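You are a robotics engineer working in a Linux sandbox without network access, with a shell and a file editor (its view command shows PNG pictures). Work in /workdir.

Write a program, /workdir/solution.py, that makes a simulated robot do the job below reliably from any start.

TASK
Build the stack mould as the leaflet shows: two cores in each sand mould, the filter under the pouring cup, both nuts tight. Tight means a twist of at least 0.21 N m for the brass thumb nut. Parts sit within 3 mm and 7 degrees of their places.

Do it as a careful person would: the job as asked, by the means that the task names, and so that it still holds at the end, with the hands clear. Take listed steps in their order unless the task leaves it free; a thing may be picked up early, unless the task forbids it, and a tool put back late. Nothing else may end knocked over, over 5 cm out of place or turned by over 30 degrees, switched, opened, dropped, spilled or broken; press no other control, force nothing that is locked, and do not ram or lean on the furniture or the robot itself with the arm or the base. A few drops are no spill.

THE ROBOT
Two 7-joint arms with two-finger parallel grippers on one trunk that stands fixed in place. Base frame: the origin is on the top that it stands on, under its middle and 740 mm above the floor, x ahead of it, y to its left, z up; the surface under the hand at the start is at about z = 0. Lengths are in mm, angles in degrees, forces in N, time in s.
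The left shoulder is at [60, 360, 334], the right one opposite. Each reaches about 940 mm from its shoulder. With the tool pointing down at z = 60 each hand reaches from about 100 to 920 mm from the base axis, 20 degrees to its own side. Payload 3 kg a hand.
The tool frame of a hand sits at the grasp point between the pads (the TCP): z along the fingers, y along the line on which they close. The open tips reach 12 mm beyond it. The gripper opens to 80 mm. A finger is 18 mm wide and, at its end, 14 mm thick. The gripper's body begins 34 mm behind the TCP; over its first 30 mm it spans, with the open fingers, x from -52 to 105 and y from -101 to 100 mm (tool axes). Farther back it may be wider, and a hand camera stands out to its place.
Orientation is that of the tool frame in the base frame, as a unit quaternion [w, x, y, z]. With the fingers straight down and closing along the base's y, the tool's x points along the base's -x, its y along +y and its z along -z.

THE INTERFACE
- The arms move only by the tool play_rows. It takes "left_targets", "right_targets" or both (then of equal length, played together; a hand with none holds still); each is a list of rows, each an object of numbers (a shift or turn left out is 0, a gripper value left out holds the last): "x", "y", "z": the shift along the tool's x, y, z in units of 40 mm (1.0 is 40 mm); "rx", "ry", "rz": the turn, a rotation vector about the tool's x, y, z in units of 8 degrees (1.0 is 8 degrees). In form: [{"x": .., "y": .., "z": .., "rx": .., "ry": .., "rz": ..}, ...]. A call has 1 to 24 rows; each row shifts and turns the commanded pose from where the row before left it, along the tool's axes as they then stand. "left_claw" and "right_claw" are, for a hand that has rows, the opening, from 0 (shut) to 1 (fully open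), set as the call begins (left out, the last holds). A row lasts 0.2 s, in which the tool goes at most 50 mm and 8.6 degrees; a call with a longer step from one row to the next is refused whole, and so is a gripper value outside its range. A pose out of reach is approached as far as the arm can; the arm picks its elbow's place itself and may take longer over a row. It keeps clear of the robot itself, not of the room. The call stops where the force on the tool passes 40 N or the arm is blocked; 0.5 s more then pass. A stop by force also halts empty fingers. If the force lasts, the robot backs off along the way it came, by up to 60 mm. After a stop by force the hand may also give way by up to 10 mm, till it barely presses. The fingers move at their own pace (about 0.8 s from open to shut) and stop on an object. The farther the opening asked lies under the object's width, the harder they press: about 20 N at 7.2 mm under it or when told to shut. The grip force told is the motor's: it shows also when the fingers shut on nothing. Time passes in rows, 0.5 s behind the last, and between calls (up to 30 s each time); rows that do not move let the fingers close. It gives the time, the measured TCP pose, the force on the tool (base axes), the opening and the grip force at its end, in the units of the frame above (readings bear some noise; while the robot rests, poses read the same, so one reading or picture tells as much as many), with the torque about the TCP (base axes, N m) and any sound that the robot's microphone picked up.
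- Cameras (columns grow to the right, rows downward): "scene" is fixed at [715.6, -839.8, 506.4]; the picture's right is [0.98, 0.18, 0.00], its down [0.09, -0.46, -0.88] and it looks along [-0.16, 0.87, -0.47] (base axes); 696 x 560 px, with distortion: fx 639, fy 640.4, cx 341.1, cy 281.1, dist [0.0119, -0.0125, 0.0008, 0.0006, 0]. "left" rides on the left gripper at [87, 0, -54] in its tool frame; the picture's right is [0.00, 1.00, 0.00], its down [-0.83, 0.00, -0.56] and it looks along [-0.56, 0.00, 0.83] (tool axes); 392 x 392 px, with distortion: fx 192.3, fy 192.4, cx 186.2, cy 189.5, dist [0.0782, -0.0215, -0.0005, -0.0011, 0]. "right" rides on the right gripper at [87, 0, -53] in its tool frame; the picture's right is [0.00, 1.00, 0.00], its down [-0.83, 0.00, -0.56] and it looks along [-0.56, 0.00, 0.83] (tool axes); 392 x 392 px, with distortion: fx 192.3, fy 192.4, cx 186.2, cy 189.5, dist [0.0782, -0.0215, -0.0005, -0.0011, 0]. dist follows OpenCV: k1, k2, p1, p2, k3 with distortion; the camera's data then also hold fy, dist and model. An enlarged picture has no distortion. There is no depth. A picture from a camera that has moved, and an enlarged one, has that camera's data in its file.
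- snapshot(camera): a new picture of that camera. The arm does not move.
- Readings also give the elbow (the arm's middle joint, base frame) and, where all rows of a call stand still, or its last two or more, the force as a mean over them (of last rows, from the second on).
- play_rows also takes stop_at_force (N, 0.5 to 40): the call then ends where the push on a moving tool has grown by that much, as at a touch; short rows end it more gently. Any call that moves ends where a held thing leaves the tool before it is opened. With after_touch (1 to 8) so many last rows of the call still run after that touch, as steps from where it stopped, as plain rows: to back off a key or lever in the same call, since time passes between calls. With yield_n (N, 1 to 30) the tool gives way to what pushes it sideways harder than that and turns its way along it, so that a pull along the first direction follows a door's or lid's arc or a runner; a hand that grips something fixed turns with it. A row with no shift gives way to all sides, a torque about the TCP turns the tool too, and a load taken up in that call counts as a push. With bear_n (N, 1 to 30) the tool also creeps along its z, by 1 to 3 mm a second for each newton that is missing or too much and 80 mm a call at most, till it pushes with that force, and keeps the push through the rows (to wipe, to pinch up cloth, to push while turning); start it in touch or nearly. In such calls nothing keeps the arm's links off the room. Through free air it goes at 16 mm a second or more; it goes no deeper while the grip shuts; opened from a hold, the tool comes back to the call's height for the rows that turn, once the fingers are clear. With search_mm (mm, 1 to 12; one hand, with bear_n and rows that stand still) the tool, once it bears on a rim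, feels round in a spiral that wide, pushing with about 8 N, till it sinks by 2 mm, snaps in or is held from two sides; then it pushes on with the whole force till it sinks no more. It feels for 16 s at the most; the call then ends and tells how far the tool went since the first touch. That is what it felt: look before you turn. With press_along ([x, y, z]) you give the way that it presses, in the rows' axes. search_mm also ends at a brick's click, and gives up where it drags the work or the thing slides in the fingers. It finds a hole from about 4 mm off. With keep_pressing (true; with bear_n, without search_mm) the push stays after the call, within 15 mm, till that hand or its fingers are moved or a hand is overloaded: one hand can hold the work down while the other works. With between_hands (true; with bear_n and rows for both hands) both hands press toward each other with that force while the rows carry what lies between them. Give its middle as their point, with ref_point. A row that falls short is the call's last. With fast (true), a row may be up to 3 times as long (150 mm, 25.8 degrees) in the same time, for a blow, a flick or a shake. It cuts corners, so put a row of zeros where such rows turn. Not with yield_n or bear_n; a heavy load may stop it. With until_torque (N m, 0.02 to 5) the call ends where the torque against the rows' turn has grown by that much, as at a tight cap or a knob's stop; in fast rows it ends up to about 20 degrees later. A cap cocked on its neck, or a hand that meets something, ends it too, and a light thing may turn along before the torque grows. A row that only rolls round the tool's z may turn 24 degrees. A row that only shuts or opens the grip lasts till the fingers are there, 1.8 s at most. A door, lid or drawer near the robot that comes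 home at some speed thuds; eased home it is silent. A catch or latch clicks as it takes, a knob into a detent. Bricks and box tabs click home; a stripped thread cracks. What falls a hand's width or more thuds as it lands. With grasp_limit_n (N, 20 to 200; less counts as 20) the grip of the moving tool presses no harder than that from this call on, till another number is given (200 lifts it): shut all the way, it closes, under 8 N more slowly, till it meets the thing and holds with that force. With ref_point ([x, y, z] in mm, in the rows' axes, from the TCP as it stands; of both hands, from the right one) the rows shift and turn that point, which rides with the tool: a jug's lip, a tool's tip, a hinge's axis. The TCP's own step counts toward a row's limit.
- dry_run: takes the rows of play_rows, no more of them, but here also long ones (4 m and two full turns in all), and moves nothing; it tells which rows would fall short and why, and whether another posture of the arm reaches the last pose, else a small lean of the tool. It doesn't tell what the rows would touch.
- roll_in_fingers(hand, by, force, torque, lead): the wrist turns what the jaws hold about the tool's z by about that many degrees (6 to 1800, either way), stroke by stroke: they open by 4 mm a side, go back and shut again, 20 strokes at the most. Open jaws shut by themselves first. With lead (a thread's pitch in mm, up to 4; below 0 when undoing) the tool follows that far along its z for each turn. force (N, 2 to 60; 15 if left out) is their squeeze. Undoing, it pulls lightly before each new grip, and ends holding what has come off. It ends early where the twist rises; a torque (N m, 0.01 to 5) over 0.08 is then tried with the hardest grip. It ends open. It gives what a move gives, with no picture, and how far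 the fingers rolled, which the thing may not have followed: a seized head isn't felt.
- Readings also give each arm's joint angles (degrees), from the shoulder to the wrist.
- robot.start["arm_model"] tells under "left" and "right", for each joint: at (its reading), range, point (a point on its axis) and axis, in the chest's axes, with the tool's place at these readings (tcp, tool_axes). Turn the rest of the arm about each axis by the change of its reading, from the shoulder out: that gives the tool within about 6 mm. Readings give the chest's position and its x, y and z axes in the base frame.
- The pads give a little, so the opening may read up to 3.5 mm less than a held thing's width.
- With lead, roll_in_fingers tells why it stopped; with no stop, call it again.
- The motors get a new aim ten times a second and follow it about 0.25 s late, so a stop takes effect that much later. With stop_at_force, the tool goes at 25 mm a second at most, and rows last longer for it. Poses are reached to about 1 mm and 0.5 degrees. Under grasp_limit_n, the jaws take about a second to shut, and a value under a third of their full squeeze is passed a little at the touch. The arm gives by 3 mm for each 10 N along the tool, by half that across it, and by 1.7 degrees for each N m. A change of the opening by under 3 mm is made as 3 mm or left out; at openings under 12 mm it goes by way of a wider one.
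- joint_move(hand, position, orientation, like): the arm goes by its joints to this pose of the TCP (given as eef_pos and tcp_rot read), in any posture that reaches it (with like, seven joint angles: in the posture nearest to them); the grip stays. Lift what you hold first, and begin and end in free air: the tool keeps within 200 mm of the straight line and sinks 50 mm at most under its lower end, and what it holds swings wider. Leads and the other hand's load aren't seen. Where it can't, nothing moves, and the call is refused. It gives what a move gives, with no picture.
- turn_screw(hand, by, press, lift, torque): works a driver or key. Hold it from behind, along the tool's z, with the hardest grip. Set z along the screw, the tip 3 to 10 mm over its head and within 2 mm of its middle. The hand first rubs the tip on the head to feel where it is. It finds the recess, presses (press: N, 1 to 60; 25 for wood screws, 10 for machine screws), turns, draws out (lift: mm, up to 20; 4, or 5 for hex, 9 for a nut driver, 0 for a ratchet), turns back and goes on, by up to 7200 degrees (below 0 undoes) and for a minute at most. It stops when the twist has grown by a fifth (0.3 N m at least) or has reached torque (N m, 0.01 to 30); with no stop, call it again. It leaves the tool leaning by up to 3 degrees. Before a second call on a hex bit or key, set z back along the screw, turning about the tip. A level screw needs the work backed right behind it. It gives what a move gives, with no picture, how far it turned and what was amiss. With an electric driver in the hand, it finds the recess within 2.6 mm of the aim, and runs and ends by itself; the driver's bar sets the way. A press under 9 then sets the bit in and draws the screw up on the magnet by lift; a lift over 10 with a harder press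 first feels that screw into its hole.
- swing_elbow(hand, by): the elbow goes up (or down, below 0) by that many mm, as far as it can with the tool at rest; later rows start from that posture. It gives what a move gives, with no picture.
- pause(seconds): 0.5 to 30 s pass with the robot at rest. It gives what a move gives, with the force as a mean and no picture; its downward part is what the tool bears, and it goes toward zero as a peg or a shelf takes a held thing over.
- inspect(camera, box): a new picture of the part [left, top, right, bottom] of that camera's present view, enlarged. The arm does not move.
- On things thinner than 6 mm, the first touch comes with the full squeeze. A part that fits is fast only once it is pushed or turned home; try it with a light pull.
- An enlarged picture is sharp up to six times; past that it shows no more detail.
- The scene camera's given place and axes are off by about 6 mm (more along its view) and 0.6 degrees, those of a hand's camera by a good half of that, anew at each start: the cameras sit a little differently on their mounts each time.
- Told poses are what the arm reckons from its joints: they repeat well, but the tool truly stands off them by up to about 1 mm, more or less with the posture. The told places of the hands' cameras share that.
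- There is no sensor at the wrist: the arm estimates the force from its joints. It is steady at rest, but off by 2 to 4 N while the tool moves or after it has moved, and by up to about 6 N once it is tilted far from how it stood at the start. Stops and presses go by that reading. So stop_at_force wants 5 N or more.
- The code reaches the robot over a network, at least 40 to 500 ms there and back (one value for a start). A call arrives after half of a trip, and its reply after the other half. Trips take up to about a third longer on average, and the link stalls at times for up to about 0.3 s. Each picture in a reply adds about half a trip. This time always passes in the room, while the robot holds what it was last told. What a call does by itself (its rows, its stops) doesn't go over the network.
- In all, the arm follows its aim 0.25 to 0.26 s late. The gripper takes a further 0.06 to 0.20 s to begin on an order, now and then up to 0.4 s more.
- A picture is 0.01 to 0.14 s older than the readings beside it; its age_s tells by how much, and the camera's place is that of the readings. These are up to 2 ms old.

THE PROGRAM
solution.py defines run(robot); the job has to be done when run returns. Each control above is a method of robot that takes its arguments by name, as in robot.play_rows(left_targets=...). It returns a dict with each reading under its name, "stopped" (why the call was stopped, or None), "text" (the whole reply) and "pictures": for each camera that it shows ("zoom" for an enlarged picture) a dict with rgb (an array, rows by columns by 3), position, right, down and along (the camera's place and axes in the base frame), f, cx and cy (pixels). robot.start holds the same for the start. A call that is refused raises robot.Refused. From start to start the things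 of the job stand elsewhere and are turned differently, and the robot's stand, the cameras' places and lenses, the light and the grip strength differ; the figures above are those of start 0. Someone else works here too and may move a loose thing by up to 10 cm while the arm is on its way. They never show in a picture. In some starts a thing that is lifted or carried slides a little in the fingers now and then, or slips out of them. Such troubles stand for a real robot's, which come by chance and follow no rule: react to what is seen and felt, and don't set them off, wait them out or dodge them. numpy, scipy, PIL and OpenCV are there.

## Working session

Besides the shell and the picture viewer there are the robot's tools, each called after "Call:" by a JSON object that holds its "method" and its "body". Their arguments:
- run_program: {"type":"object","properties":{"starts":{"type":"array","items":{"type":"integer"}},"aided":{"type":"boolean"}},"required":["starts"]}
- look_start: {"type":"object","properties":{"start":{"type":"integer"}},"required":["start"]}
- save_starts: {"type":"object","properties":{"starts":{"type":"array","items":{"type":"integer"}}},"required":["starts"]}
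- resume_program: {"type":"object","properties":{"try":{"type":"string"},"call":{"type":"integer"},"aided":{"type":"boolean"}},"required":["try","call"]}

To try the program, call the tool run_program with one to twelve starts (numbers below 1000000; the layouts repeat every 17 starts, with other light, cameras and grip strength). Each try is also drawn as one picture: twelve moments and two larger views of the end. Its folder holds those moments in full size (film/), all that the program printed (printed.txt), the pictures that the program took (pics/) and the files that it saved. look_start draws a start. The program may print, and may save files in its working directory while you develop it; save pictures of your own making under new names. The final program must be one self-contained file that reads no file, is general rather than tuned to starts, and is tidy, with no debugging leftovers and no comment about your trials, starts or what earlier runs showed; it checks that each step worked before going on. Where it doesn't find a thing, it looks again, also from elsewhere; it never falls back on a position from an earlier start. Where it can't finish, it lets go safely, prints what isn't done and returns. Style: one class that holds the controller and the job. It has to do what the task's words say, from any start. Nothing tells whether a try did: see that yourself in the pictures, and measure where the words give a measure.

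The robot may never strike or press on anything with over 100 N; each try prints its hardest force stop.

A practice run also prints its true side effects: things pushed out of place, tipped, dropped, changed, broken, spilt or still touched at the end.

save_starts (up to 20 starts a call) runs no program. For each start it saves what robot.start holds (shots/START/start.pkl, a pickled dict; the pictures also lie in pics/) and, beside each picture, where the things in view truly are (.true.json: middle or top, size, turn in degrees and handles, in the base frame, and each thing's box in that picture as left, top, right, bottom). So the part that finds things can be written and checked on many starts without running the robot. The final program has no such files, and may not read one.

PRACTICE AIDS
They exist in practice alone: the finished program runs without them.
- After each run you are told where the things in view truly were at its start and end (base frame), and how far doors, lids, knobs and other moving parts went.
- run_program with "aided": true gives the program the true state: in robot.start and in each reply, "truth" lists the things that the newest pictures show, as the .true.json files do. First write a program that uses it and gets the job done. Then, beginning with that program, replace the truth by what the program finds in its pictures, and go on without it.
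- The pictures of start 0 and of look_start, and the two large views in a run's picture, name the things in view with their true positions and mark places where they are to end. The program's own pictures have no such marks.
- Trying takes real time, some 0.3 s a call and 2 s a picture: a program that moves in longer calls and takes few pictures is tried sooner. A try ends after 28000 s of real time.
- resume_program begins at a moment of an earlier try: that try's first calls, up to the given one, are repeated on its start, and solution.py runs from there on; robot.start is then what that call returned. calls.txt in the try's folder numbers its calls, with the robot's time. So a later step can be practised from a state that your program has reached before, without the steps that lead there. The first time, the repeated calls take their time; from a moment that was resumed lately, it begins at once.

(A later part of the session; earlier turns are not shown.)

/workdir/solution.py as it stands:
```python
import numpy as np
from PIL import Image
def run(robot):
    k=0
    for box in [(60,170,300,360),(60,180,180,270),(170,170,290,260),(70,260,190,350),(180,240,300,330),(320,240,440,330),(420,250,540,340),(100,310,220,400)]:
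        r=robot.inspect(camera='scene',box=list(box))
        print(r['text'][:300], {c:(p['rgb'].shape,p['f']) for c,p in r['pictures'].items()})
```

View /workdir/runs/002_start2/film.png

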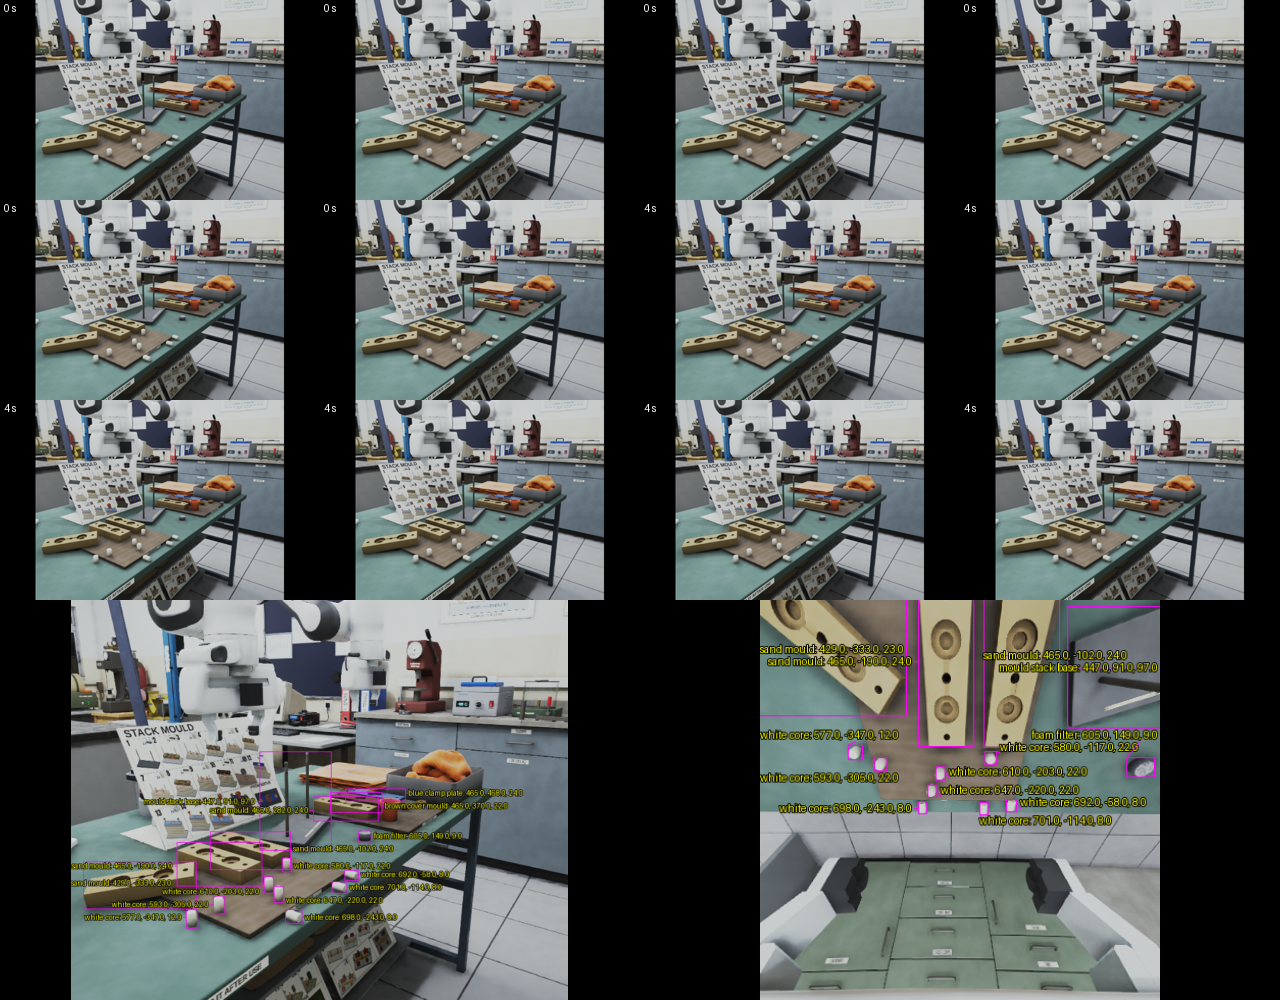

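```bash
cd /workdir; mkdir -p dev; cat > dev/base.py <<'E'
import numpy as np, time, pickle
from scipy.spatial.transform import Rotation as Rot
DOWN=np.diag([-1.,1.,-1.])
def Rz(a): return Rot.from_euler('z',a,degrees=True).as_matrix()
def Ry(a): return Rot.from_euler('y',a,degrees=True).as_matrix()
def Rx(a): return Rot.from_euler('x',a,degrees=True).as_matrix()
def q2R(q): return Rot.from_quat([q[1],q[2],q[3],q[0]]).as_matrix()
def R2q(R):
    q=Rot.from_matrix(R).as_quat(); return [float(q[3]),float(q[0]),float(q[1]),float(q[2])]
class B:
    def __init__(s,robot):
        s.r=robot; s.last=robot.start; s.log=[]
    def pose(s,h): return np.array(s.last[h+'_eef_pos'],float), q2R(s.last[h+'_tcp_rot'])
    def rows(s,p0,R0,p1,R1,step=45,turn=8):
        rv=Rot.from_matrix(R0.T@R1).as_rotvec()
        n=max(1,int(np.ceil(max(np.linalg.norm(p1-p0)/step,np.degrees(np.linalg.norm(rv))/turn))))
        out=[];R=R0
        for i in range(n):
            d=R.T@(p1-p0)/n/40; w=np.degrees(rv)/n/8
            out.append(dict(zip(['x','y','z','rx','ry','rz'],map(float,np.r_[d,w]))))
            R=R@Rot.from_rotvec(rv/n).as_matrix()
        return out
    def go(s,h,p,R=None,claw=None,step=45,turn=8,hold=0,**kw):
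        p0,R0=s.pose(h)
        if R is None: R=R0
        p=np.array(p,float)
        rows=s.rows(p0,R0,p,R,step,turn)+[{'x':0}]*hold
        while rows:
            a={h+'_targets':rows[:24]}; rows=rows[24:]
            if claw is not None: a[h+'_claw']=claw
            t=time.time()
            s.last=s.r.play_rows(**a,**kw)
            p1,R1=s.pose(h)
            print(h,'go',p.round(1),'->',p1,'rot err',np.degrees(Rot.from_matrix(R.T@R1).as_rotvec()).round(2),'F',s.last[h+'_contact_force'],'M',s.last[h+'_moment'],'w',s.last[h+'_grip_width'],s.last[h+'_gripper_force'],'stop',s.last['stopped'],'t',s.last['t'],list(s.last['pictures']),'%.1fs'%(time.time()-t))
            if s.last['stopped']: break
        return s.last
    def zoom(s,cam,box,tag=None):
        t=time.time()
        r=s.r.inspect(camera=cam,box=[float(b) for b in box]); p=r['pictures']['zoom']
        s.keep(p,tag); print('zoom',tag,p['rgb'].shape,'%.1fs'%(time.time()-t)); return p
    def snap(s,cam,tag=None):
        t=time.time()
        r=s.r.snapshot(camera=cam); p=r['pictures'][cam]
        s.keep(p,tag); print('snap',tag,'%.1fs'%(time.time()-t)); return p
    def keep(s,p,tag):
        s.log.append(dict(tag=tag,pic=p,last={k:v for k,v in s.last.items() if k not in('pictures',)}))
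    def save(s): pickle.dump(s.log,open('log.pkl','wb'))
def proj(c,P):
    P=np.asarray(P,float)-c['position']
    x=P@c['right'];y=P@c['down'];z=P@c['along']
    return np.stack([c['f']*x/z+c['cx'],c.get('fy',c['f'])*y/z+c['cy']],-1)
E
cat > dev/e1.py <<'E'
def run(robot):
    b=B(robot); sc=robot.start['pictures']['scene']
    P=np.array([620,-300,230.])
    for yaw in [0,90,-90]:
        r=b.go('right',P,Rz(yaw)@DOWN)
        if yaw==0: print(r['text']); print(r.keys())
        u=proj(sc,P+[0,0,90])
        b.zoom('scene',[u[0]-170,max(0,u[1]-140),u[0]+170,u[1]+140],'g%d'%yaw)
    b.go('right',P,DOWN,claw=0.3)
    b.go('right',P+[0,0,-100],DOWN)
    b.go('right',P+[0,0,-100],DOWN)
    print(robot.dry_run(right_targets=[{'x':-20}])['text'])
    b.snap('right')
    b.zoom('right',[60,0,330,270],'z')
    b.save()
E
cat dev/base.py dev/e1.py > solution.py
```

```text
(no output)
```

Call:
{"method": "run_program", "body": {"starts": [0]}}

```text
start 0: the program ran to its end; ended at 19 s after 12 calls; force stops 0; side effects: none; picture: runs/004_start0/film.png
truly, at the start (base frame, mm): mould stack base middle [474.0, 46.0, 97.0], turned -101.0 degrees; sand mould middle [465.0, -328.0, 24.0], turned -180.0 degrees; white core middle [541.0, -387.0, 12.0], turned -53.0 degrees; white core middle [402.0, -389.0, 12.0], turned 56.0 degrees; sand mould middle [465.0, -240.0, 24.0], turned -180.0 degrees; white core middle [638.0, -383.0, 12.0], turned -55.0 degrees; white core middle [612.0, -288.0, 22.0], turned -148.0 degrees; sand mould middle [465.0, -152.0, 24.0], turned -180.0 degrees; white core middle [595.0, -210.0, 22.0], turned 90.0 degrees; white core middle [677.0, -260.0, 22.0], turned -73.0 degrees; sand mould middle [465.0,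 232.0, 24.0], turned 180.0 degrees; white core middle [703.0, -166.0, 8.0], turned 92.0 degrees; white core middle [617.0, -146.0, 22.0], turned 127.0 degrees; brown cover mould middle [465.0, 320.0, 22.0], turned 180.0 degrees; foam filter middle [602.0, 178.0, 16.0], turned 100.0 degrees; blue clamp plate middle [465.0, 408.0, 24.0], turned 180.0 degrees
truly, at the end (base frame, mm): mould stack base middle [474.0, 46.0, 97.0], turned -101.0 degrees; sand mould middle [465.0, -328.0, 24.0], turned -180.0 degrees; white core middle [541.0, -387.0, 12.0], turned -53.0 degrees; white core middle [402.0, -389.0, 12.0], turned 56.0 degrees; sand mould middle [465.0, -240.0, 24.0], turned -180.0 degrees; white core middle [638.0, -383.0, 12.0], turned -55.0 degrees; white core middle [612.0, -288.0, 22.0], turned -148.0 degrees; sand mould middle [465.0, -152.0, 24.0], turned -180.0 degrees; white core middle [595.0, -210.0, 22.0], turned 90.0 degrees; white core middle [677.0, -260.0, 22.0], turned -73.0 degrees; sand mould middle [465.0, 232.0, 24.0], turned 180.0 degrees; white core middle [703.0, -166.0, 8.0], turned 92.0 degrees; white core middle [617.0, -146.0, 22.0], turned 127.0 degrees; brown cover mould middle [465.0, 320.0, 22.0], turned 180.0 degrees; foam filter middle [602.0, 178.0, 16.0], turned 100.0 degrees; blue clamp plate middle [465.0, 408.0, 24.0], turned 180.0 degrees
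right go [ 620. -300.  230.] -> [ 620.7 -300.5  229.9] rot err [-0.11 -0.23 -0.11] F [-2.3, -1.0, -0.7] M [0.07, -0.14, -0.18] w 79.9 0.1 stop None t 1.1 [] 0.9s
t: 1.1
left_eef_pos: [616.7, 241.0, 329.7]
left_tcp_rot: [0.0, 0.001, 1.0, 0.001]
left_contact_force: [0.0, 0.0, 0.0]
left_moment: [0.0, 0.0, 0.01]
left_grip_width: 79.9
left_gripper_force: 0.1
left_joint angles: [7.5, 3.8, 4.6, 114.1, -0.4, 62.0, 12.3]
left_elbow: [160.9, 340.0, 644.0]
right_eef_pos: [620.7, -300.5, 229.9]
right_tcp_rot: [0.002, -0.001, 1.0, 0.001]
right_contact_force: [-2.3, -1.0, -0.7]
right_moment: [0.07, -0.14, -0.18]
right_grip_width: 79.9
right_gripper_force: 0.1
right_joint angles: [3.3, 9.6, 2.9, 122.3, -0.5, 47.9, 6.3]
right_elbow: [194.1, -348.1, 632.0]
right joints allow a turn about the tool's z of: [110.0, -220.0]
chest position: [0.1, 0.1, 334.0]
chest axes: [[1.0, 0.0, 0.0], [0.0, 1.0, 0.0], [0.0, 0.0, 1.0]]
dict_keys(['stopped', 'text', 't', 'left_eef_pos', 'left_tcp_rot', 'left_contact_force', 'left_moment', 'left_grip_width', 'left_gripper_force', 'left_joint angles', 'left_elbow', 'right_eef_pos', 'right_tcp_rot', 'right_contact_force', 'right_moment', 'right_grip_width', 'right_gripper_force', 'right_joint angles', 'right_elbow', "right joints allow a turn about the tool's z of", 'chest position', 'chest axes', 'pictures'])
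zoom g0 (562, 696, 3) 1.3s
right go [ 620. -300.  230.] -> [ 619.4 -299.3  230. ] rot err [-0.08  0.24  0.16] F [-2.2, -1.6, -1.2] M [0.25, -0.2, -0.15] w 79.9 0.1 stop None t 5.1 [] 2.6s
zoom g90 (562, 696, 3) 1.1s
right go [ 620. -300.  230.] -> [ 619.5 -299.6  229.9] rot err [-0.08  0.08  0.32] F [-2.6, -0.7, 0.4] M [-0.06, -0.15, -0.06] w 79.9 0.1 stop None t 11.1 [] 4.0s
zoom g-90 (562, 696, 3) 1.2s
right go [ 620. -300.  230.] -> [ 619.5 -299.1  229.7] rot err [ 0.    0.11 -0.34] F [-2.3, -1.3, -0.3] M [0.01, -0.17, 0.02] w 24.1 0.1 stop None t 15.0 [] 2.6s
right go [ 620. -300.  130.] -> [ 620.1 -300.   130.7] rot err [ 0.    0.11 -0.23] F [-2.9, -1.8, 0.7] M [0.01, -0.29, 0.06] w 24.1 0.1 stop None t 16.4 [] 1.1s
right go [ 620. -300.  130.] -> [ 620.  -300.2  129.6] rot err [0.   0.11 0.34] F [-3.5, -1.1, 0.4] M [0.01, -0.33, 0.07] w 24.1 0.2 stop None t 17.6 [] 1.1s
right hand would fall short: row 1 (row 1: the arm is stretched; short by 554.0 mm and 0.0 degrees; no clear posture reaches the last pose from here)
snap None 0.6s
zoom z (392, 392, 3) 0.7s
```

```bash
cd /workdir; ls runs/004_start0 runs/004_start0/pics; cat > dev/mont.py <<'E'
import sys
from PIL import Image
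def mont(files,out,cols=2,scale=1):
    ims=[Image.open(f) if isinstance(f,str) else Image.fromarray(f) for f in files]
    ims=[i.resize((int(i.width*scale),int(i.height*scale)),Image.LANCZOS) for i in ims]
    w=max(i.width for i in ims);h=max(i.height for i in ims)
    W=Image.new('RGB',(w*cols,h*((len(ims)+cols-1)//cols)))
    for k,i in enumerate(ims): W.paste(i,(w*(k%cols),h*(k//cols)))
    W.save(out)
if __name__=='__main__':
    mont(sys.argv[4:],sys.argv[1],int(sys.argv[2]),float(sys.argv[3]))
E
python3 dev/mont.py m1.png 2 1 runs/004_start0/pics/00[1235]_zoom.png
```

```text
runs/004_start0:
calls.txt
film
film.png
log.pkl
pics
printed.txt
solution.py

runs/004_start0/pics:
000_left.json
000_left.png
000_right.json
000_right.png
000_scene.json
000_scene.png
002_zoom.json
002_zoom.png
005_zoom.json
005_zoom.png
008_zoom.json
008_zoom.png
014_right.json
014_right.png
015_zoom.json
015_zoom.png
```

View /workdir/m1.png

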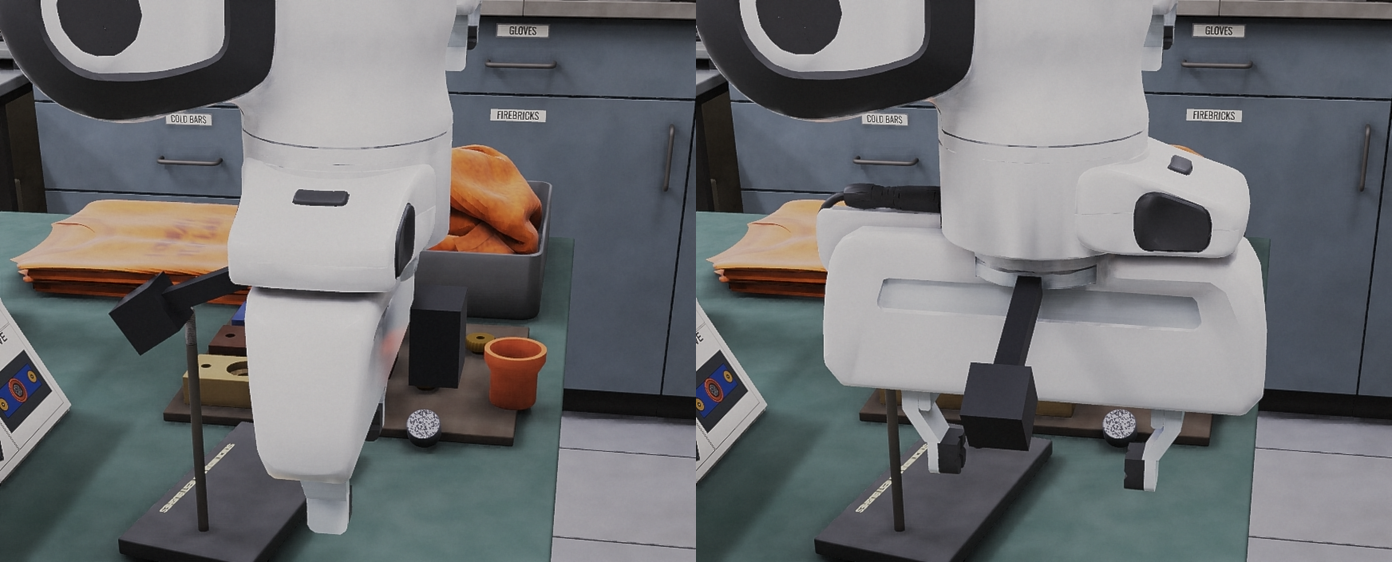

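```bash
cd /workdir; python3 dev/mont.py m1.png 3 1 runs/004_start0/pics/008_zoom.png runs/004_start0/pics/014_right.png runs/004_start0/pics/015_zoom.png; cat runs/004_start0/pics/015_zoom.json
```

```text
{"position": [532.9, -299.8, 183.6], "right": [0.0056, 1.0, 0.0001], "down": [0.8279, -0.0048, 0.5609], "along": [0.5608, -0.0032, -0.8279], "f": 289.2, "cx": 183.3, "cy": 271.3, "age_s": 0.102}
```

View /workdir/m1.png

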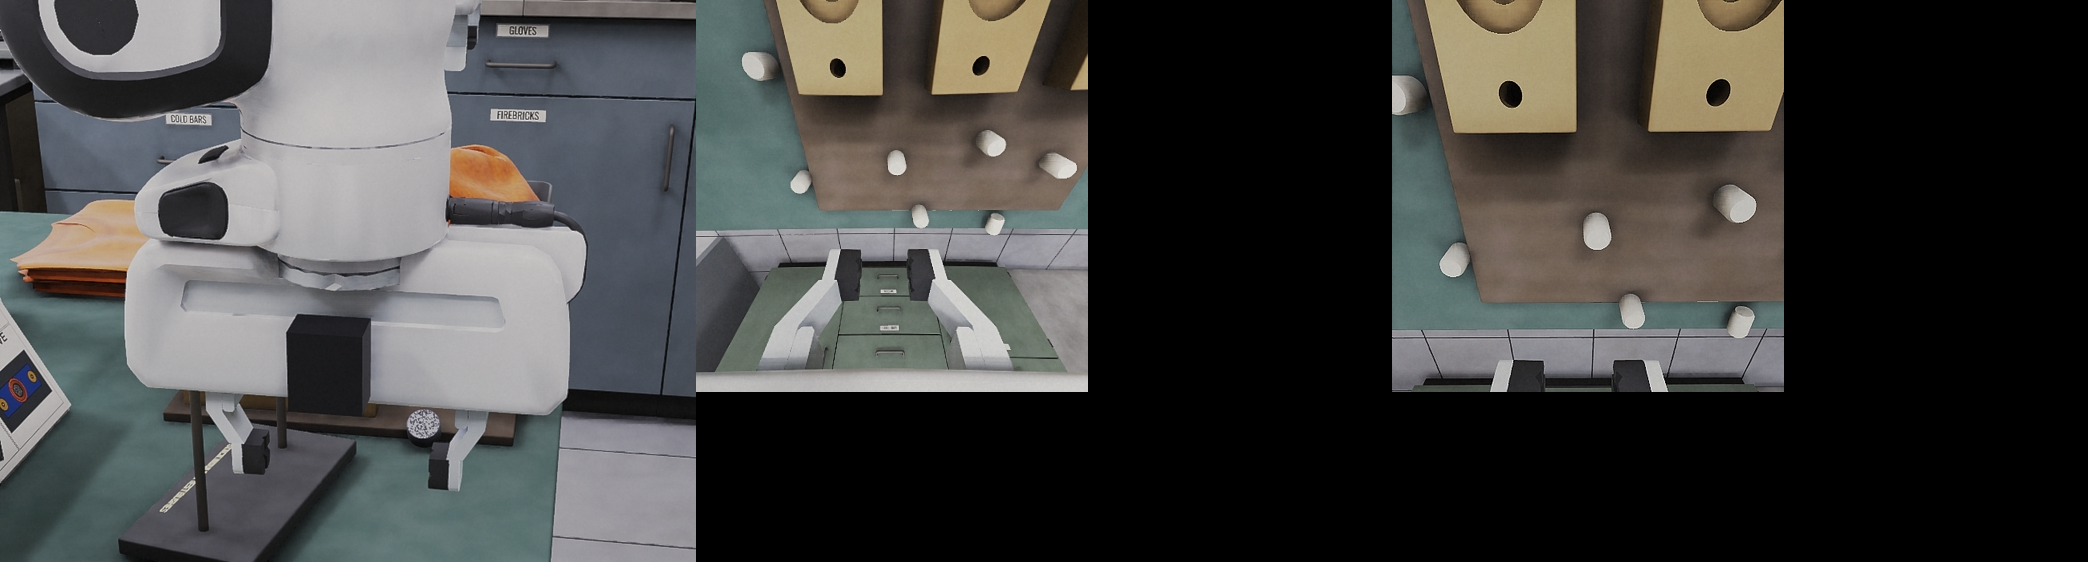

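```bash
cd /workdir; cat >> dev/base.py <<'E'
CAMP=np.array([87.,0,-54]); 
def campose(C,yaw=0,pitch=0):
    # camera at C, looking down, pitched forward by pitch
    R=Rz(yaw)@Ry(34-pitch)@DOWN
    return np.array(C,float)-R@CAMP,R
def zoomat(b,h,P,half,tag):
    p,R=b.pose(h); c0=b.r.start['pictures'][h]
    p0=np.array(b.r.start[h+'_eef_pos']);R0=q2R(b.r.start[h+'_tcp_rot'])
    T=R@R0.T
    c=dict(c0,position=p+T@(c0['position']-p0),right=T@c0['right'],down=T@c0['down'],along=T@c0['along'])
    u=proj(c,P); d=(np.array(P)-c['position'])@c['along']; s=max(20,half*c['f']/d)
    u=np.clip(u,s,391-s)
    return b.zoom(h,[u[0]-s,u[1]-s,u[0]+s,u[1]+s],tag)
E
cat > dev/e2.py <<'E'
def run(robot):
    b=B(robot)
    b.go('right',*campose([465,-150,420])); b.snap('right','ov_r')
    print(b.last['text'])
    b.go('right',*campose([465,-190,220])); 
    zoomat(b,'right',[465,-190,38],100,'mould')
    zoomat(b,'right',[505,-190,38],50,'mould2')
    zoomat(b,'right',[425,-190,38],50,'mould3')
    b.go('right',[520,-190,120],DOWN); 
    zoomat(b,'right',[505,-190,38],40,'mould4')
    zoomat(b,'right',[604,-223,22],25,'core')
    b.go('right',[500,-200,300],Rz(90)@DOWN); 
    b.go('right',[453,-40,250],Rz(90)@DOWN); 
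    zoomat(b,'right',[453,66,100],130,'base')
    zoomat(b,'right',[453+73,66-16,180],25,'tip1')
    zoomat(b,'right',[453-73,66+16,180],25,'tip2')
    b.go('right',[500,-250,300],DOWN); 
    b.go('left',*campose([520,350,420])); b.snap('left','ov_l')
    b.go('left',*campose([465,370,220])); 
    zoomat(b,'left',[465,370,38],100,'cover')
    zoomat(b,'left',[465,458,38],100,'plate')
    b.go('left',*campose([640,370,220])); 
    zoomat(b,'left',[640,390,20],110,'small')
    b.go('left',[640,370,130],DOWN); 
    zoomat(b,'left',[640,390,20],110,'small2')
    print(b.last.get('truth'), b.r.snapshot(camera='left').get('truth'))
    b.save()
E
cat dev/base.py dev/e2.py > solution.py
```

```text
(no output)
```

Call:
{"method": "run_program", "body": {"starts": [7], "aided": true}}

```text
start 7: the program ran to its end; ended at 21 s after 25 calls; force stops 0; side effects: none; picture: runs/005_start7/film.png
truly, at the start (base frame, mm): mould stack base middle [453.0, 66.0, 97.0], turned -12.0 degrees; sand mould middle [465.0, -278.0, 24.0], turned -180.0 degrees; white core middle [604.0, -223.0, 22.0], turned 91.0 degrees; white core middle [589.0, -268.0, 22.0], turned 29.0 degrees; sand mould middle [465.0, -190.0, 24.0], turned -180.0 degrees; white core middle [613.0, -321.0, 22.0], turned -120.0 degrees; white core middle [574.0, -337.0, 12.0], turned 48.0 degrees; sand mould middle [465.0, -102.0, 24.0], turned -180.0 degrees; white core middle [609.0, -169.0, 22.0], turned -155.0 degrees; white core middle [644.0, -110.0, 22.0], turned 94.0 degrees; sand mould middle [465.0, 282.0, 24.0], turned 180.0 degrees; white core middle [653.0, -71.0, 22.0], turned 113.0 degrees; white core middle [689.0, -115.0, 12.0], turned -147.0 degrees; brown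 cover mould middle [465.0, 370.0, 22.0], turned 180.0 degrees; foam filter middle [595.0, 270.0, 19.0], turned 90.0 degrees; blue clamp plate middle [465.0, 458.0, 24.0], turned 180.0 degrees
truly, at the end (base frame, mm): mould stack base middle [453.0, 66.0, 97.0], turned -12.0 degrees; sand mould middle [465.0, -278.0, 24.0], turned -180.0 degrees; white core middle [604.0, -223.0, 22.0], turned 91.0 degrees; white core middle [589.0, -268.0, 22.0], turned 29.0 degrees; sand mould middle [465.0, -190.0, 24.0], turned -180.0 degrees; white core middle [613.0, -321.0, 22.0], turned -120.0 degrees; white core middle [574.0, -337.0, 12.0], turned 48.0 degrees; sand mould middle [465.0, -102.0, 24.0], turned -180.0 degrees; white core middle [609.0, -169.0, 22.0], turned -155.0 degrees; white core middle [644.0, -110.0, 22.0], turned 94.0 degrees; sand mould middle [465.0, 282.0, 24.0], turned 180.0 degrees; white core middle [653.0, -71.0, 22.0], turned 113.0 degrees; white core middle [689.0, -115.0, 12.0], turned -147.0 degrees; brown cover mould middle [465.0, 370.0, 22.0], turned 180.0 degrees; foam filter middle [595.0, 270.0, 19.0], turned 90.0 degrees; blue clamp plate middle [465.0, 458.0, 24.0], turned 180.0 degrees
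'foam filter', 'centre': [595.0, 270.0, 19.0], 'size': [30.0, 30.0, 18.0], 'yaw': 90.0, 'tilt': 0, 'foot_top_z': [10.0, 28.0]}, {'name': 'blue clamp plate', 'centre': [465.0, 458.0, 24.0], 'size': [180.0, 56.0, 8.0], 'yaw': 180.0, 'tilt': 0, 'foot_top_z': [20.0, 28.0]}] [{'name': 'mould stack base', 'centre': [453.0, 66.0, 97.0], 'size': [220.0, 110.0, 194.0], 'yaw': -12.0, 'tilt': 0, 'foot_top_z': [0.0, 194.0]}, {'name': 'sand mould', 'centre': [465.0, -278.0, 24.0], 'size': [180.0, 56.0, 28.0], 'yaw': -180.0, 'tilt': 0, 'foot_top_z': [10.0, 38.0]}, {'name': 'white core', 'centre': [604.0, -223.0, 22.0], 'size': [16.0, 16.0, 24.0], 'yaw': 91.0, 'tilt': 0, 'foot_top_z': [10.0, 34.0]}, {'name': 'white core', 'centre': [589.0, -268.0, 22.0], 'size': [16.0, 16.0, 24.0], 'yaw': 29.0, 'tilt': 0, 'foot_top_z': [10.0, 34.0]}, {'name': 'sand mould', 'centre': [465.0, -190.0, 24.0], 'size': [180.0, 56.0, 28.0], 'yaw': -180.0, 'tilt': 0, 'foot_top_z': [10.0, 38.0]}, {'name': 'white core', 'centre': [613.0, -321.0, 22.0], 'size': [16.0, 16.0, 24.0], 'yaw': -120.0, 'tilt': 0, 'foot_top_z': [10.0, 34.0]}, {'name': 'white core', 'centre': [574.0, -337.0, 12.0], 'size': [16.0, 16.0, 24.0], 'yaw': 48.0, 'tilt': 0, 'foot_top_z': [0.0, 24.0]}, {'name': 'sand mould', 'centre': [465.0, -102.0, 24.0], 'size': [180.0, 56.0, 28.0], 'yaw': -180.0, 'tilt': 0, 'foot_top_z': [10.0, 38.0]}, {'name': 'white core', 'centre': [609.0, -169.0, 22.0], 'size': [16.0, 16.0, 24.0], 'yaw': -155.0, 'tilt': 0, 'foot_top_z': [10.0, 34.0]}, {'name': 'white core', 'centre': [644.0, -110.0, 22.0], 'size': [16.0, 16.0, 24.0], 'yaw': 94.0, 'tilt': 0, 'foot_top_z': [10.0, 34.0]}, {'name': 'sand mould', 'centre': [465.0, 282.0, 24.0], 'size': [180.0, 56.0, 28.0], 'yaw': 180.0, 'tilt': 0, 'foot_top_z': [10.0, 38.0]}, {'name':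 'white core', 'centre': [653.0, -71.0, 22.0], 'size': [16.0, 16.0, 24.0], 'yaw': 113.0, 'tilt': 0, 'foot_top_z': [10.0, 34.0]}, {'name': 'white core', 'centre': [689.0, -115.0, 12.0], 'size': [16.0, 16.0, 24.0], 'yaw': -147.0, 'tilt': 0, 'foot_top_z': [0.0, 24.0]}, {'name': 'brown cover mould', 'centre': [465.0, 370.0, 22.0], 'size': [180.0, 56.0, 24.0], 'yaw': 180.0, 'tilt': 0, 'foot_top_z': [10.0, 34.0]}, {'name': 'foam filter', 'centre': [595.0, 270.0, 19.0], 'size': [30.0, 30.0, 18.0], 'yaw': 90.0, 'tilt': 0, 'foot_top_z': [10.0, 28.0]}, {'name': 'blue clamp plate', 'centre': [465.0, 458.0, 24.0], 'size': [180.0, 56.0, 8.0], 'yaw': 180.0, 'tilt': 0, 'foot_top_z': [20.0, 28.0]}]
```

```bash
cd /workdir; cut -c1-170 runs/005_start7/printed.txt | grep -E "go|zoom" | head -30; cat > dev/showlog.py <<'E'
import pickle,sys
sys.path.insert(0,'/workdir/dev')
from mont import mont
L=pickle.load(open(sys.argv[1]+'/log.pkl','rb'))
tags=sys.argv[4:]
mont([e['pic']['rgb'] for e in L if not tags or e['tag'] in tags],'/workdir/m1.png',int(sys.argv[2]),float(sys.argv[3]))
print([e['tag'] for e in L if not tags or e['tag'] in tags])
E
python3 dev/showlog.py runs/005_start7 4 1.2
```

```text
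right go [ 506.9 -150.   326.6] -> [ 507.3 -150.3  327.1] rot err [ 0.11 -0.28  0.03] F [0.8, 0.2, -1.3] M [0.25, 0.08, -0.04] w 79.9 0.1 stop None t 1.6 [] 1.3s
right go [ 506.9 -190.   126.6] -> [ 505.4 -189.3  125.5] rot err [-0.3   0.44 -0.21] F [-0.6, -0.3, -1.3] M [0.12, -0.03, 0.08] w 79.9 0.1 stop None t 3.5 [] 1.5s
zoom mould (392, 392, 3) 0.4s
zoom mould2 (392, 392, 3) 0.4s
zoom mould3 (392, 392, 3) 0.3s
right go [ 520. -190.  120.] -> [ 519.9 -189.6  120.3] rot err [ 0.   -0.34  0.11] F [-0.9, -0.7, -1.6] M [0.22, -0.12, 0.09] w 79.9 0.1 stop None t 5.3 [] 1.2s
zoom mould4 (392, 392, 3) 0.6s
zoom core (392, 392, 3) 0.3s
right go [ 500. -200.  300.] -> [ 500.7 -199.2  300.4] rot err [ 0.08  0.08 -0.16] F [0.6, 0.4, -1.8] M [0.23, 0.17, -0.05] w 79.9 0.1 stop None t 8.4 [] 2.3s
right go [453. -40. 250.] -> [452.8 -41.3 250.7] rot err [0.08 0.08 0.16] F [0.6, -0.2, -1.5] M [0.22, -0.01, -0.28] w 79.9 0.1 stop None t 10.5 [] 1.6s
zoom base (392, 392, 3) 0.6s
zoom tip1 (392, 392, 3) 0.4s
zoom tip2 (392, 392, 3) 0.3s
right go [ 500. -250.  300.] -> [ 501.  -248.6  298.9] rot err [ 0.11  0.46 -0.23] F [0.3, -0.6, -1.6] M [0.21, -0.07, -0.05] w 79.9 0.1 stop None t 14.4 [] 2.8s
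left go [561.9 350.  326.6] -> [561.9 349.8 326.5] rot err [-0.07 -0.17  0.22] F [-0.8, -2.7, -0.8] M [-0.07, -0.1, -0.21] w 79.9 0.0 stop None t 16.0 [] 1.2s
left go [506.9 370.  126.6] -> [507.3 369.5 127.3] rot err [ 0.21  0.08 -0.3 ] F [-0.9, -0.8, -1.6] M [0.04, 0.02, -0.12] w 79.9 0.1 stop None t 17.6 [] 1.3s
zoom cover (392, 392, 3) 0.4s
zoom plate (392, 392, 3) 0.3s
left go [681.9 370.  126.6] -> [681.2 369.9 126.4] rot err [-0.03  0.19  0.11] F [-2.5, 0.4, -0.8] M [-0.28, -0.01, -0.07] w 79.9 0.0 stop None t 19.1 [] 1.0s
zoom small (392, 392, 3) 0.4s
left go [640. 370. 130.] -> [640.7 369.6 130. ] rot err [-0.23 -0.34  0.11] F [1.1, 0.5, -0.5] M [0.12, 0.2, -0.01] w 79.9 0.2 stop None t 20.7 [] 1.2s
zoom small2 (392, 392, 3) 0.4s
['ov_r', 'mould', 'mould2', 'mould3', 'mould4', 'core', 'base', 'tip1', 'tip2', 'ov_l', 'cover', 'plate', 'small', 'small2']
```

View /workdir/m1.png

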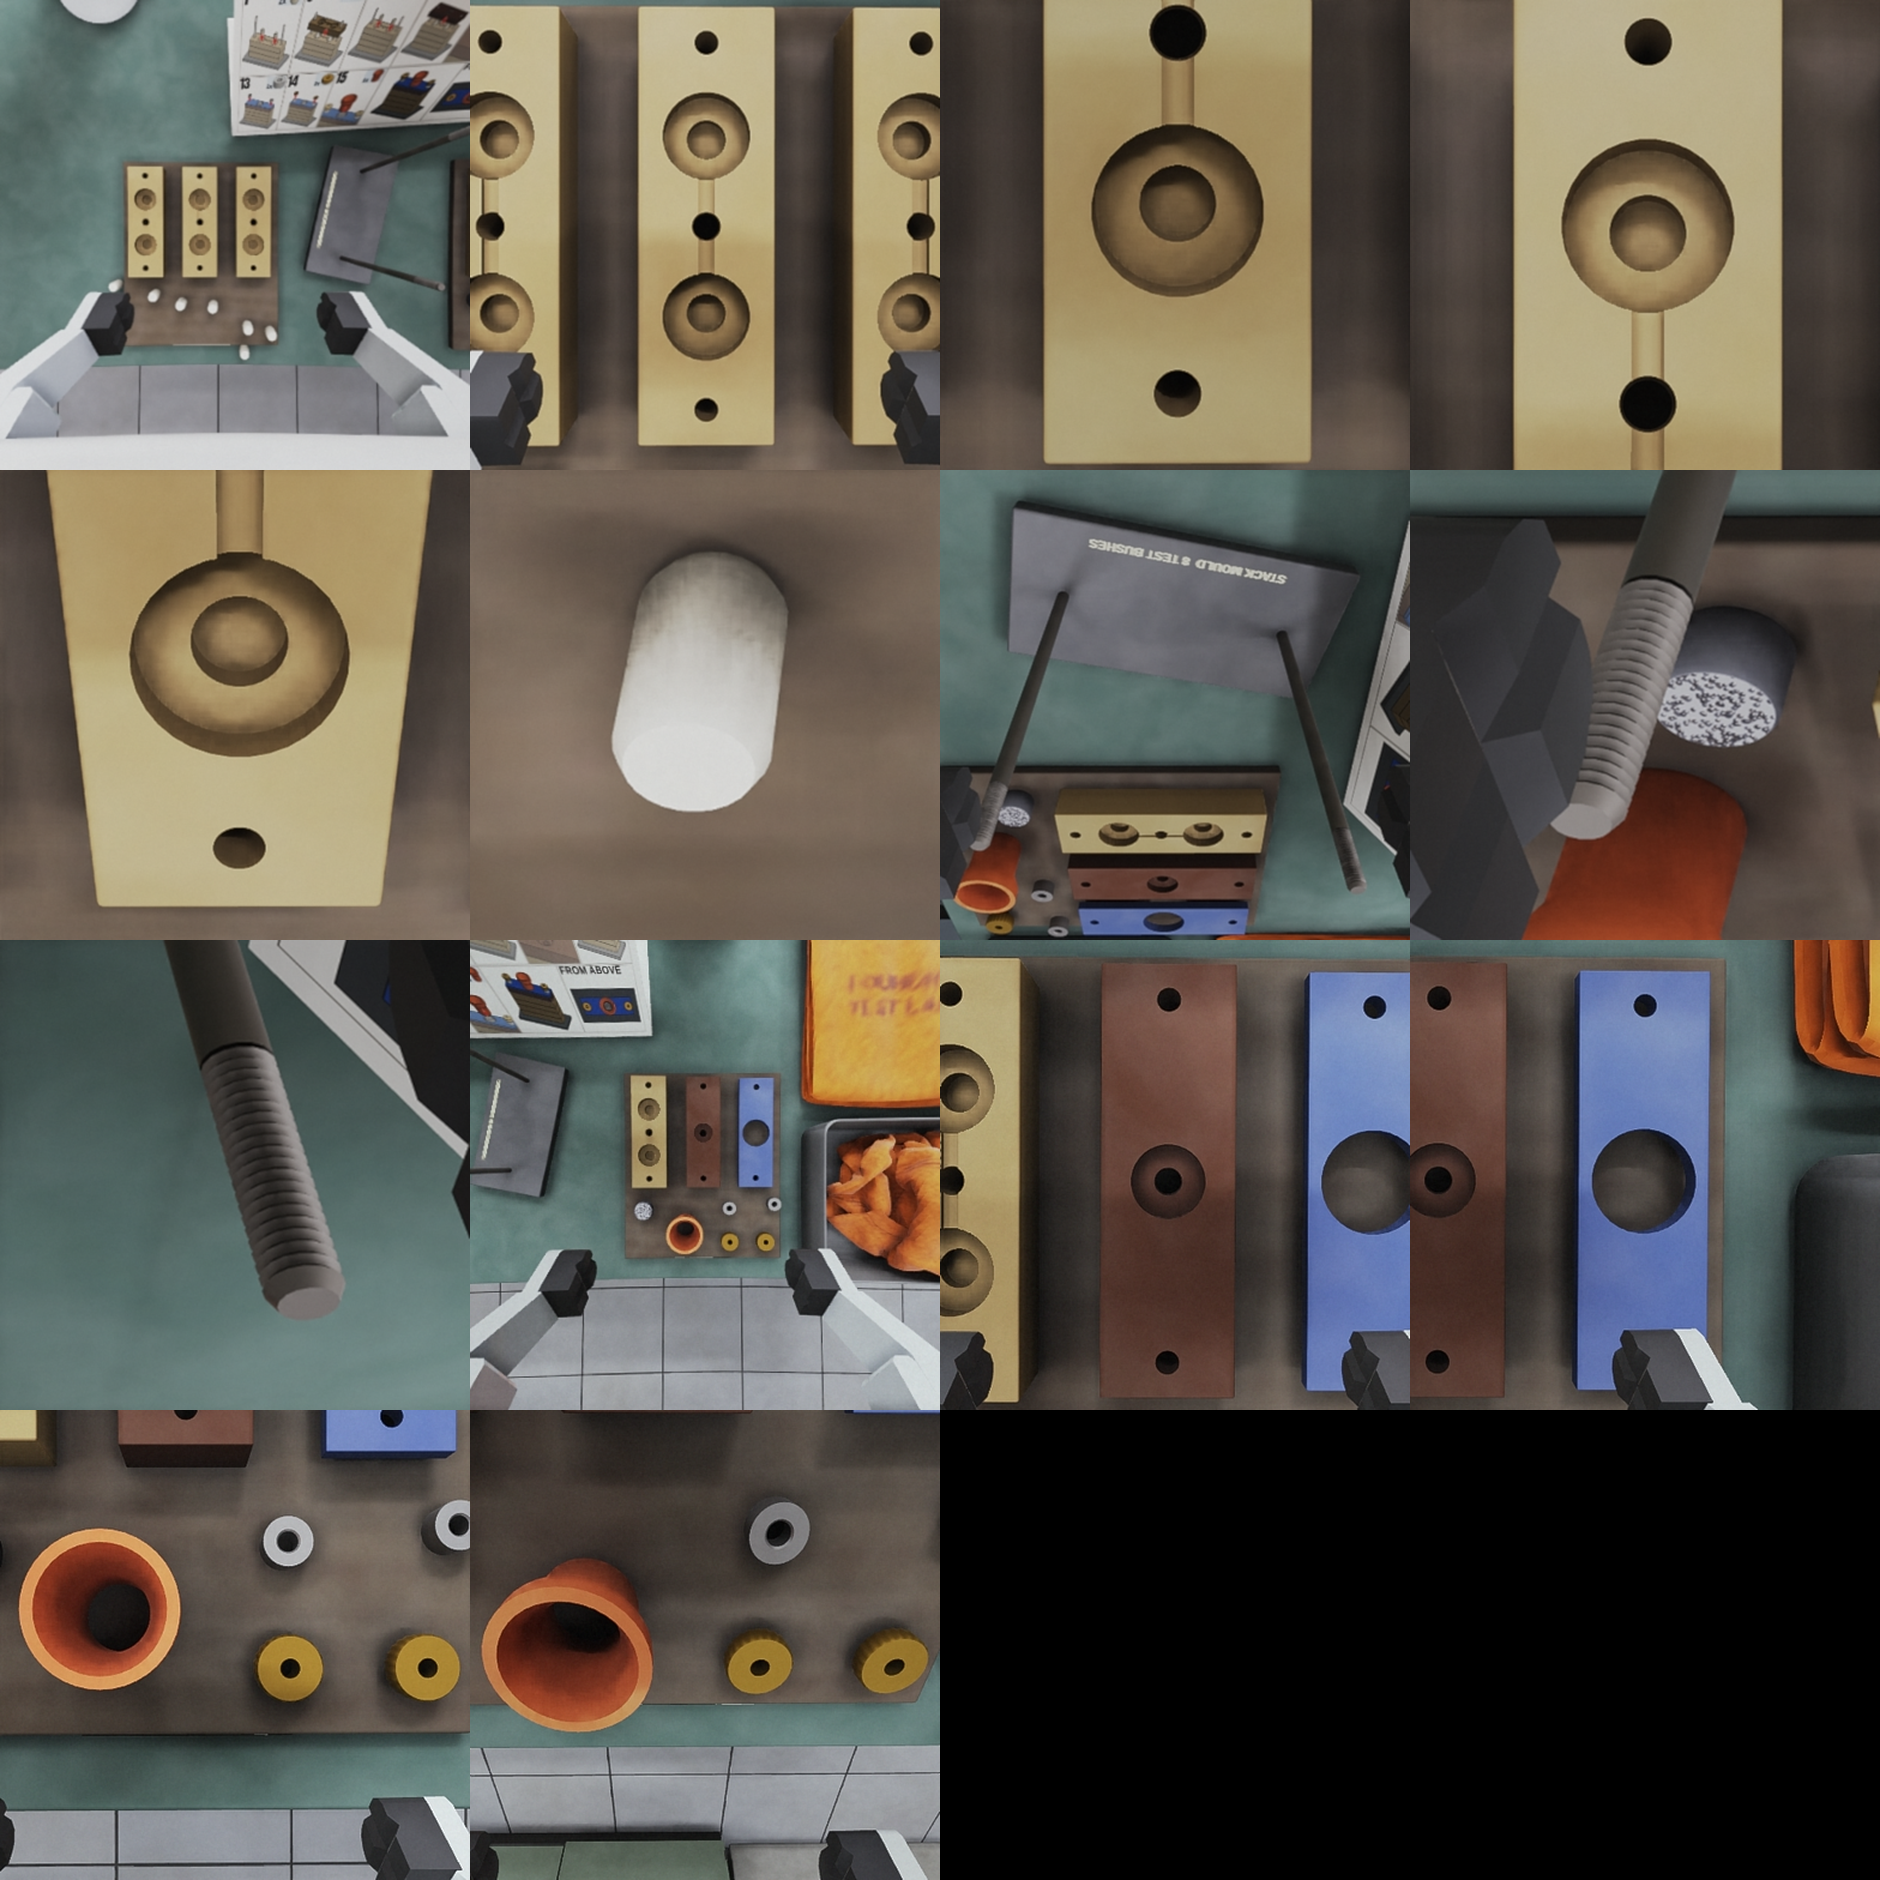

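```bash
cd /workdir; cat > dev/e3.py <<'E'
def run(robot):
    b=B(robot); sc=robot.start['pictures']['scene']
    P=np.array([800,-520,360.])
    d=sc['position']-P; az=np.degrees(np.arctan2(d[1],d[0])); print(az)
    b.go('right',[600,-350,360],DOWN)
    for yaw,tag in [(az,'prof'),(az+55,'face'),(az+90,'side')]:
        b.go('right',P,Rz(yaw)@DOWN)
        p,R=b.pose('right')
        for sg in (1,-1):
            u=proj(sc,p+sg*45*R[:,1]+[0,0,5])
            b.zoom('scene',[u[0]-58,u[1]-47,u[0]+58,u[1]+47],tag+str(sg))
        u=proj(sc,p+[0,0,90])
        b.zoom('scene',[max(0,u[0]-290),max(0,u[1]-230),min(695,u[0]+290),u[1]+230],tag)
    b.go('right',P+[0,0,20],Rz(az)@Ry(-80)@DOWN)
    p,R=b.pose('right')
    for sg in (1,-1):
        u=proj(sc,p+sg*45*R[:,1])
        b.zoom('scene',[u[0]-58,u[1]-47,u[0]+58,u[1]+47],'tip'+str(sg))
    b.save()
E
cat dev/base.py dev/e3.py > solution.py
```

```text
(no output)
```

Call:
{"method": "run_program", "body": {"starts": [2], "aided": true}}

```text
start 2: the program crashed; ended at 5 s after 4 calls; force stops 0; side effects: none; picture: runs/006_start2/film.png
truly, at the start (base frame, mm): mould stack base middle [447.0, 91.0, 97.0], turned 108.0 degrees; sand mould middle [429.0, -333.0, 23.0], turned 49.0 degrees; white core middle [593.0, -305.0, 22.0], turned 163.0 degrees; white core middle [610.0, -203.0, 22.0], turned 147.0 degrees; sand mould middle [465.0, -190.0, 24.0], turned -180.0 degrees; white core middle [577.0, -347.0, 12.0], turned -15.0 degrees; white core middle [647.0, -220.0, 22.0], turned 90.0 degrees; sand mould middle [465.0, -102.0, 24.0], turned -180.0 degrees; white core middle [698.0, -243.0, 8.0], turned 89.0 degrees; white core middle [580.0, -117.0, 22.0], turned -12.0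 degrees; sand mould middle [465.0, 282.0, 24.0], turned -180.0 degrees; white core middle [692.0, -58.0, 8.0], turned -93.0 degrees; white core middle [701.0, -114.0, 8.0], turned -88.0 degrees; brown cover mould middle [465.0, 370.0, 22.0], turned -180.0 degrees; foam filter middle [605.0, 149.0, 9.0], turned -164.0 degrees; blue clamp plate middle [465.0, 458.0, 24.0], turned -180.0 degrees
truly, at the end (base frame, mm): mould stack base middle [447.0, 91.0, 97.0], turned 108.0 degrees; sand mould middle [429.0, -333.0, 23.0], turned 49.0 degrees; white core middle [593.0, -305.0, 22.0], turned 163.0 degrees; white core middle [610.0, -203.0, 22.0], turned 147.0 degrees; sand mould middle [465.0, -190.0, 24.0], turned -180.0 degrees; white core middle [577.0, -347.0, 12.0], turned -15.0 degrees; white core middle [647.0, -220.0, 22.0], turned 90.0 degrees; sand mould middle [465.0, -102.0, 24.0], turned -180.0 degrees; white core middle [698.0, -243.0, 8.0], turned 89.0 degrees; white core middle [580.0, -117.0, 22.0], turned -12.0 degrees; sand mould middle [465.0, 282.0, 24.0], turned -180.0 degrees; white core middle [692.0, -58.0, 8.0], turned -93.0 degrees; white core middle [701.0, -114.0, 8.0], turned -88.0 degrees; brown cover mould middle [465.0, 370.0, 22.0], turned -180.0 degrees; foam filter middle [605.0, 149.0, 9.0], turned -164.0 degrees; blue clamp plate middle [465.0, 458.0, 24.0], turned -180.0 degrees
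-36.485756739757186
right go [ 600. -350.  360.] -> [ 599.4 -351.3  360.2] rot err [-0.11  0.   -0.11] F [1.2, -1.5, 1.2] M [0.01, -0.18, 0.23] w 80.0 0.1 stop None t 1.9 [] 1.3s
right go [ 800. -520.  360.] -> [ 799.  -520.2  360. ] rot err [ 0.22 -0.07  0.35] F [0.4, 0.5, 0.4] M [-0.07, -0.3, 0.3] w 80.0 0.0 stop None t 4.1 [] 1.6s
zoom prof1 (562, 696, 3) 1.3s
Traceback (most recent call last):
  File "solution.py", line 75, in run
    b.zoom('scene',[u[0]-58,u[1]-47,u[0]+58,u[1]+47],tag+str(sg))
    ~~~~~~^^^^^^^^^^^^^^^^^^^^^^^^^^^^^^^^^^^^^^^^^^^^^^^^^^^^^^^
  File "solution.py", line 39, in zoom
    r=s.r.inspect(camera=cam,box=[float(b) for b in box]); p=r['pictures']['zoom']
Refused: -17.255150345845095 is not a number from 0 to 696
```

```bash
cd /workdir; d=$(ls -d runs/* | tail -1); grep go $d/printed.txt | cut -c1-150; python3 dev/showlog.py $d 4 0.7
```

```text
right go [ 600. -350.  360.] -> [ 599.4 -351.3  360.2] rot err [-0.11  0.   -0.11] F [1.2, -1.5, 1.2] M [0.01, -0.18, 0.23] w 80.0 0.1 stop None t 1.9
right go [ 800. -520.  360.] -> [ 799.  -520.2  360. ] rot err [ 0.22 -0.07  0.35] F [0.4, 0.5, 0.4] M [-0.07, -0.3, 0.3] w 80.0 0.0 stop None t 4.1 [
    raise Refused(got["refused"])Traceback (most recent call last):
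  File "/workdir/dev/showlog.py", line 4, in <module>
    L=pickle.load(open(sys.argv[1]+'/log.pkl','rb'))
                  ~~~~^^^^^^^^^^^^^^^^^^^^^^^^^^^^^
FileNotFoundError: [Errno 2] No such file or directory: 'runs/006_start2/log.pkl'
```

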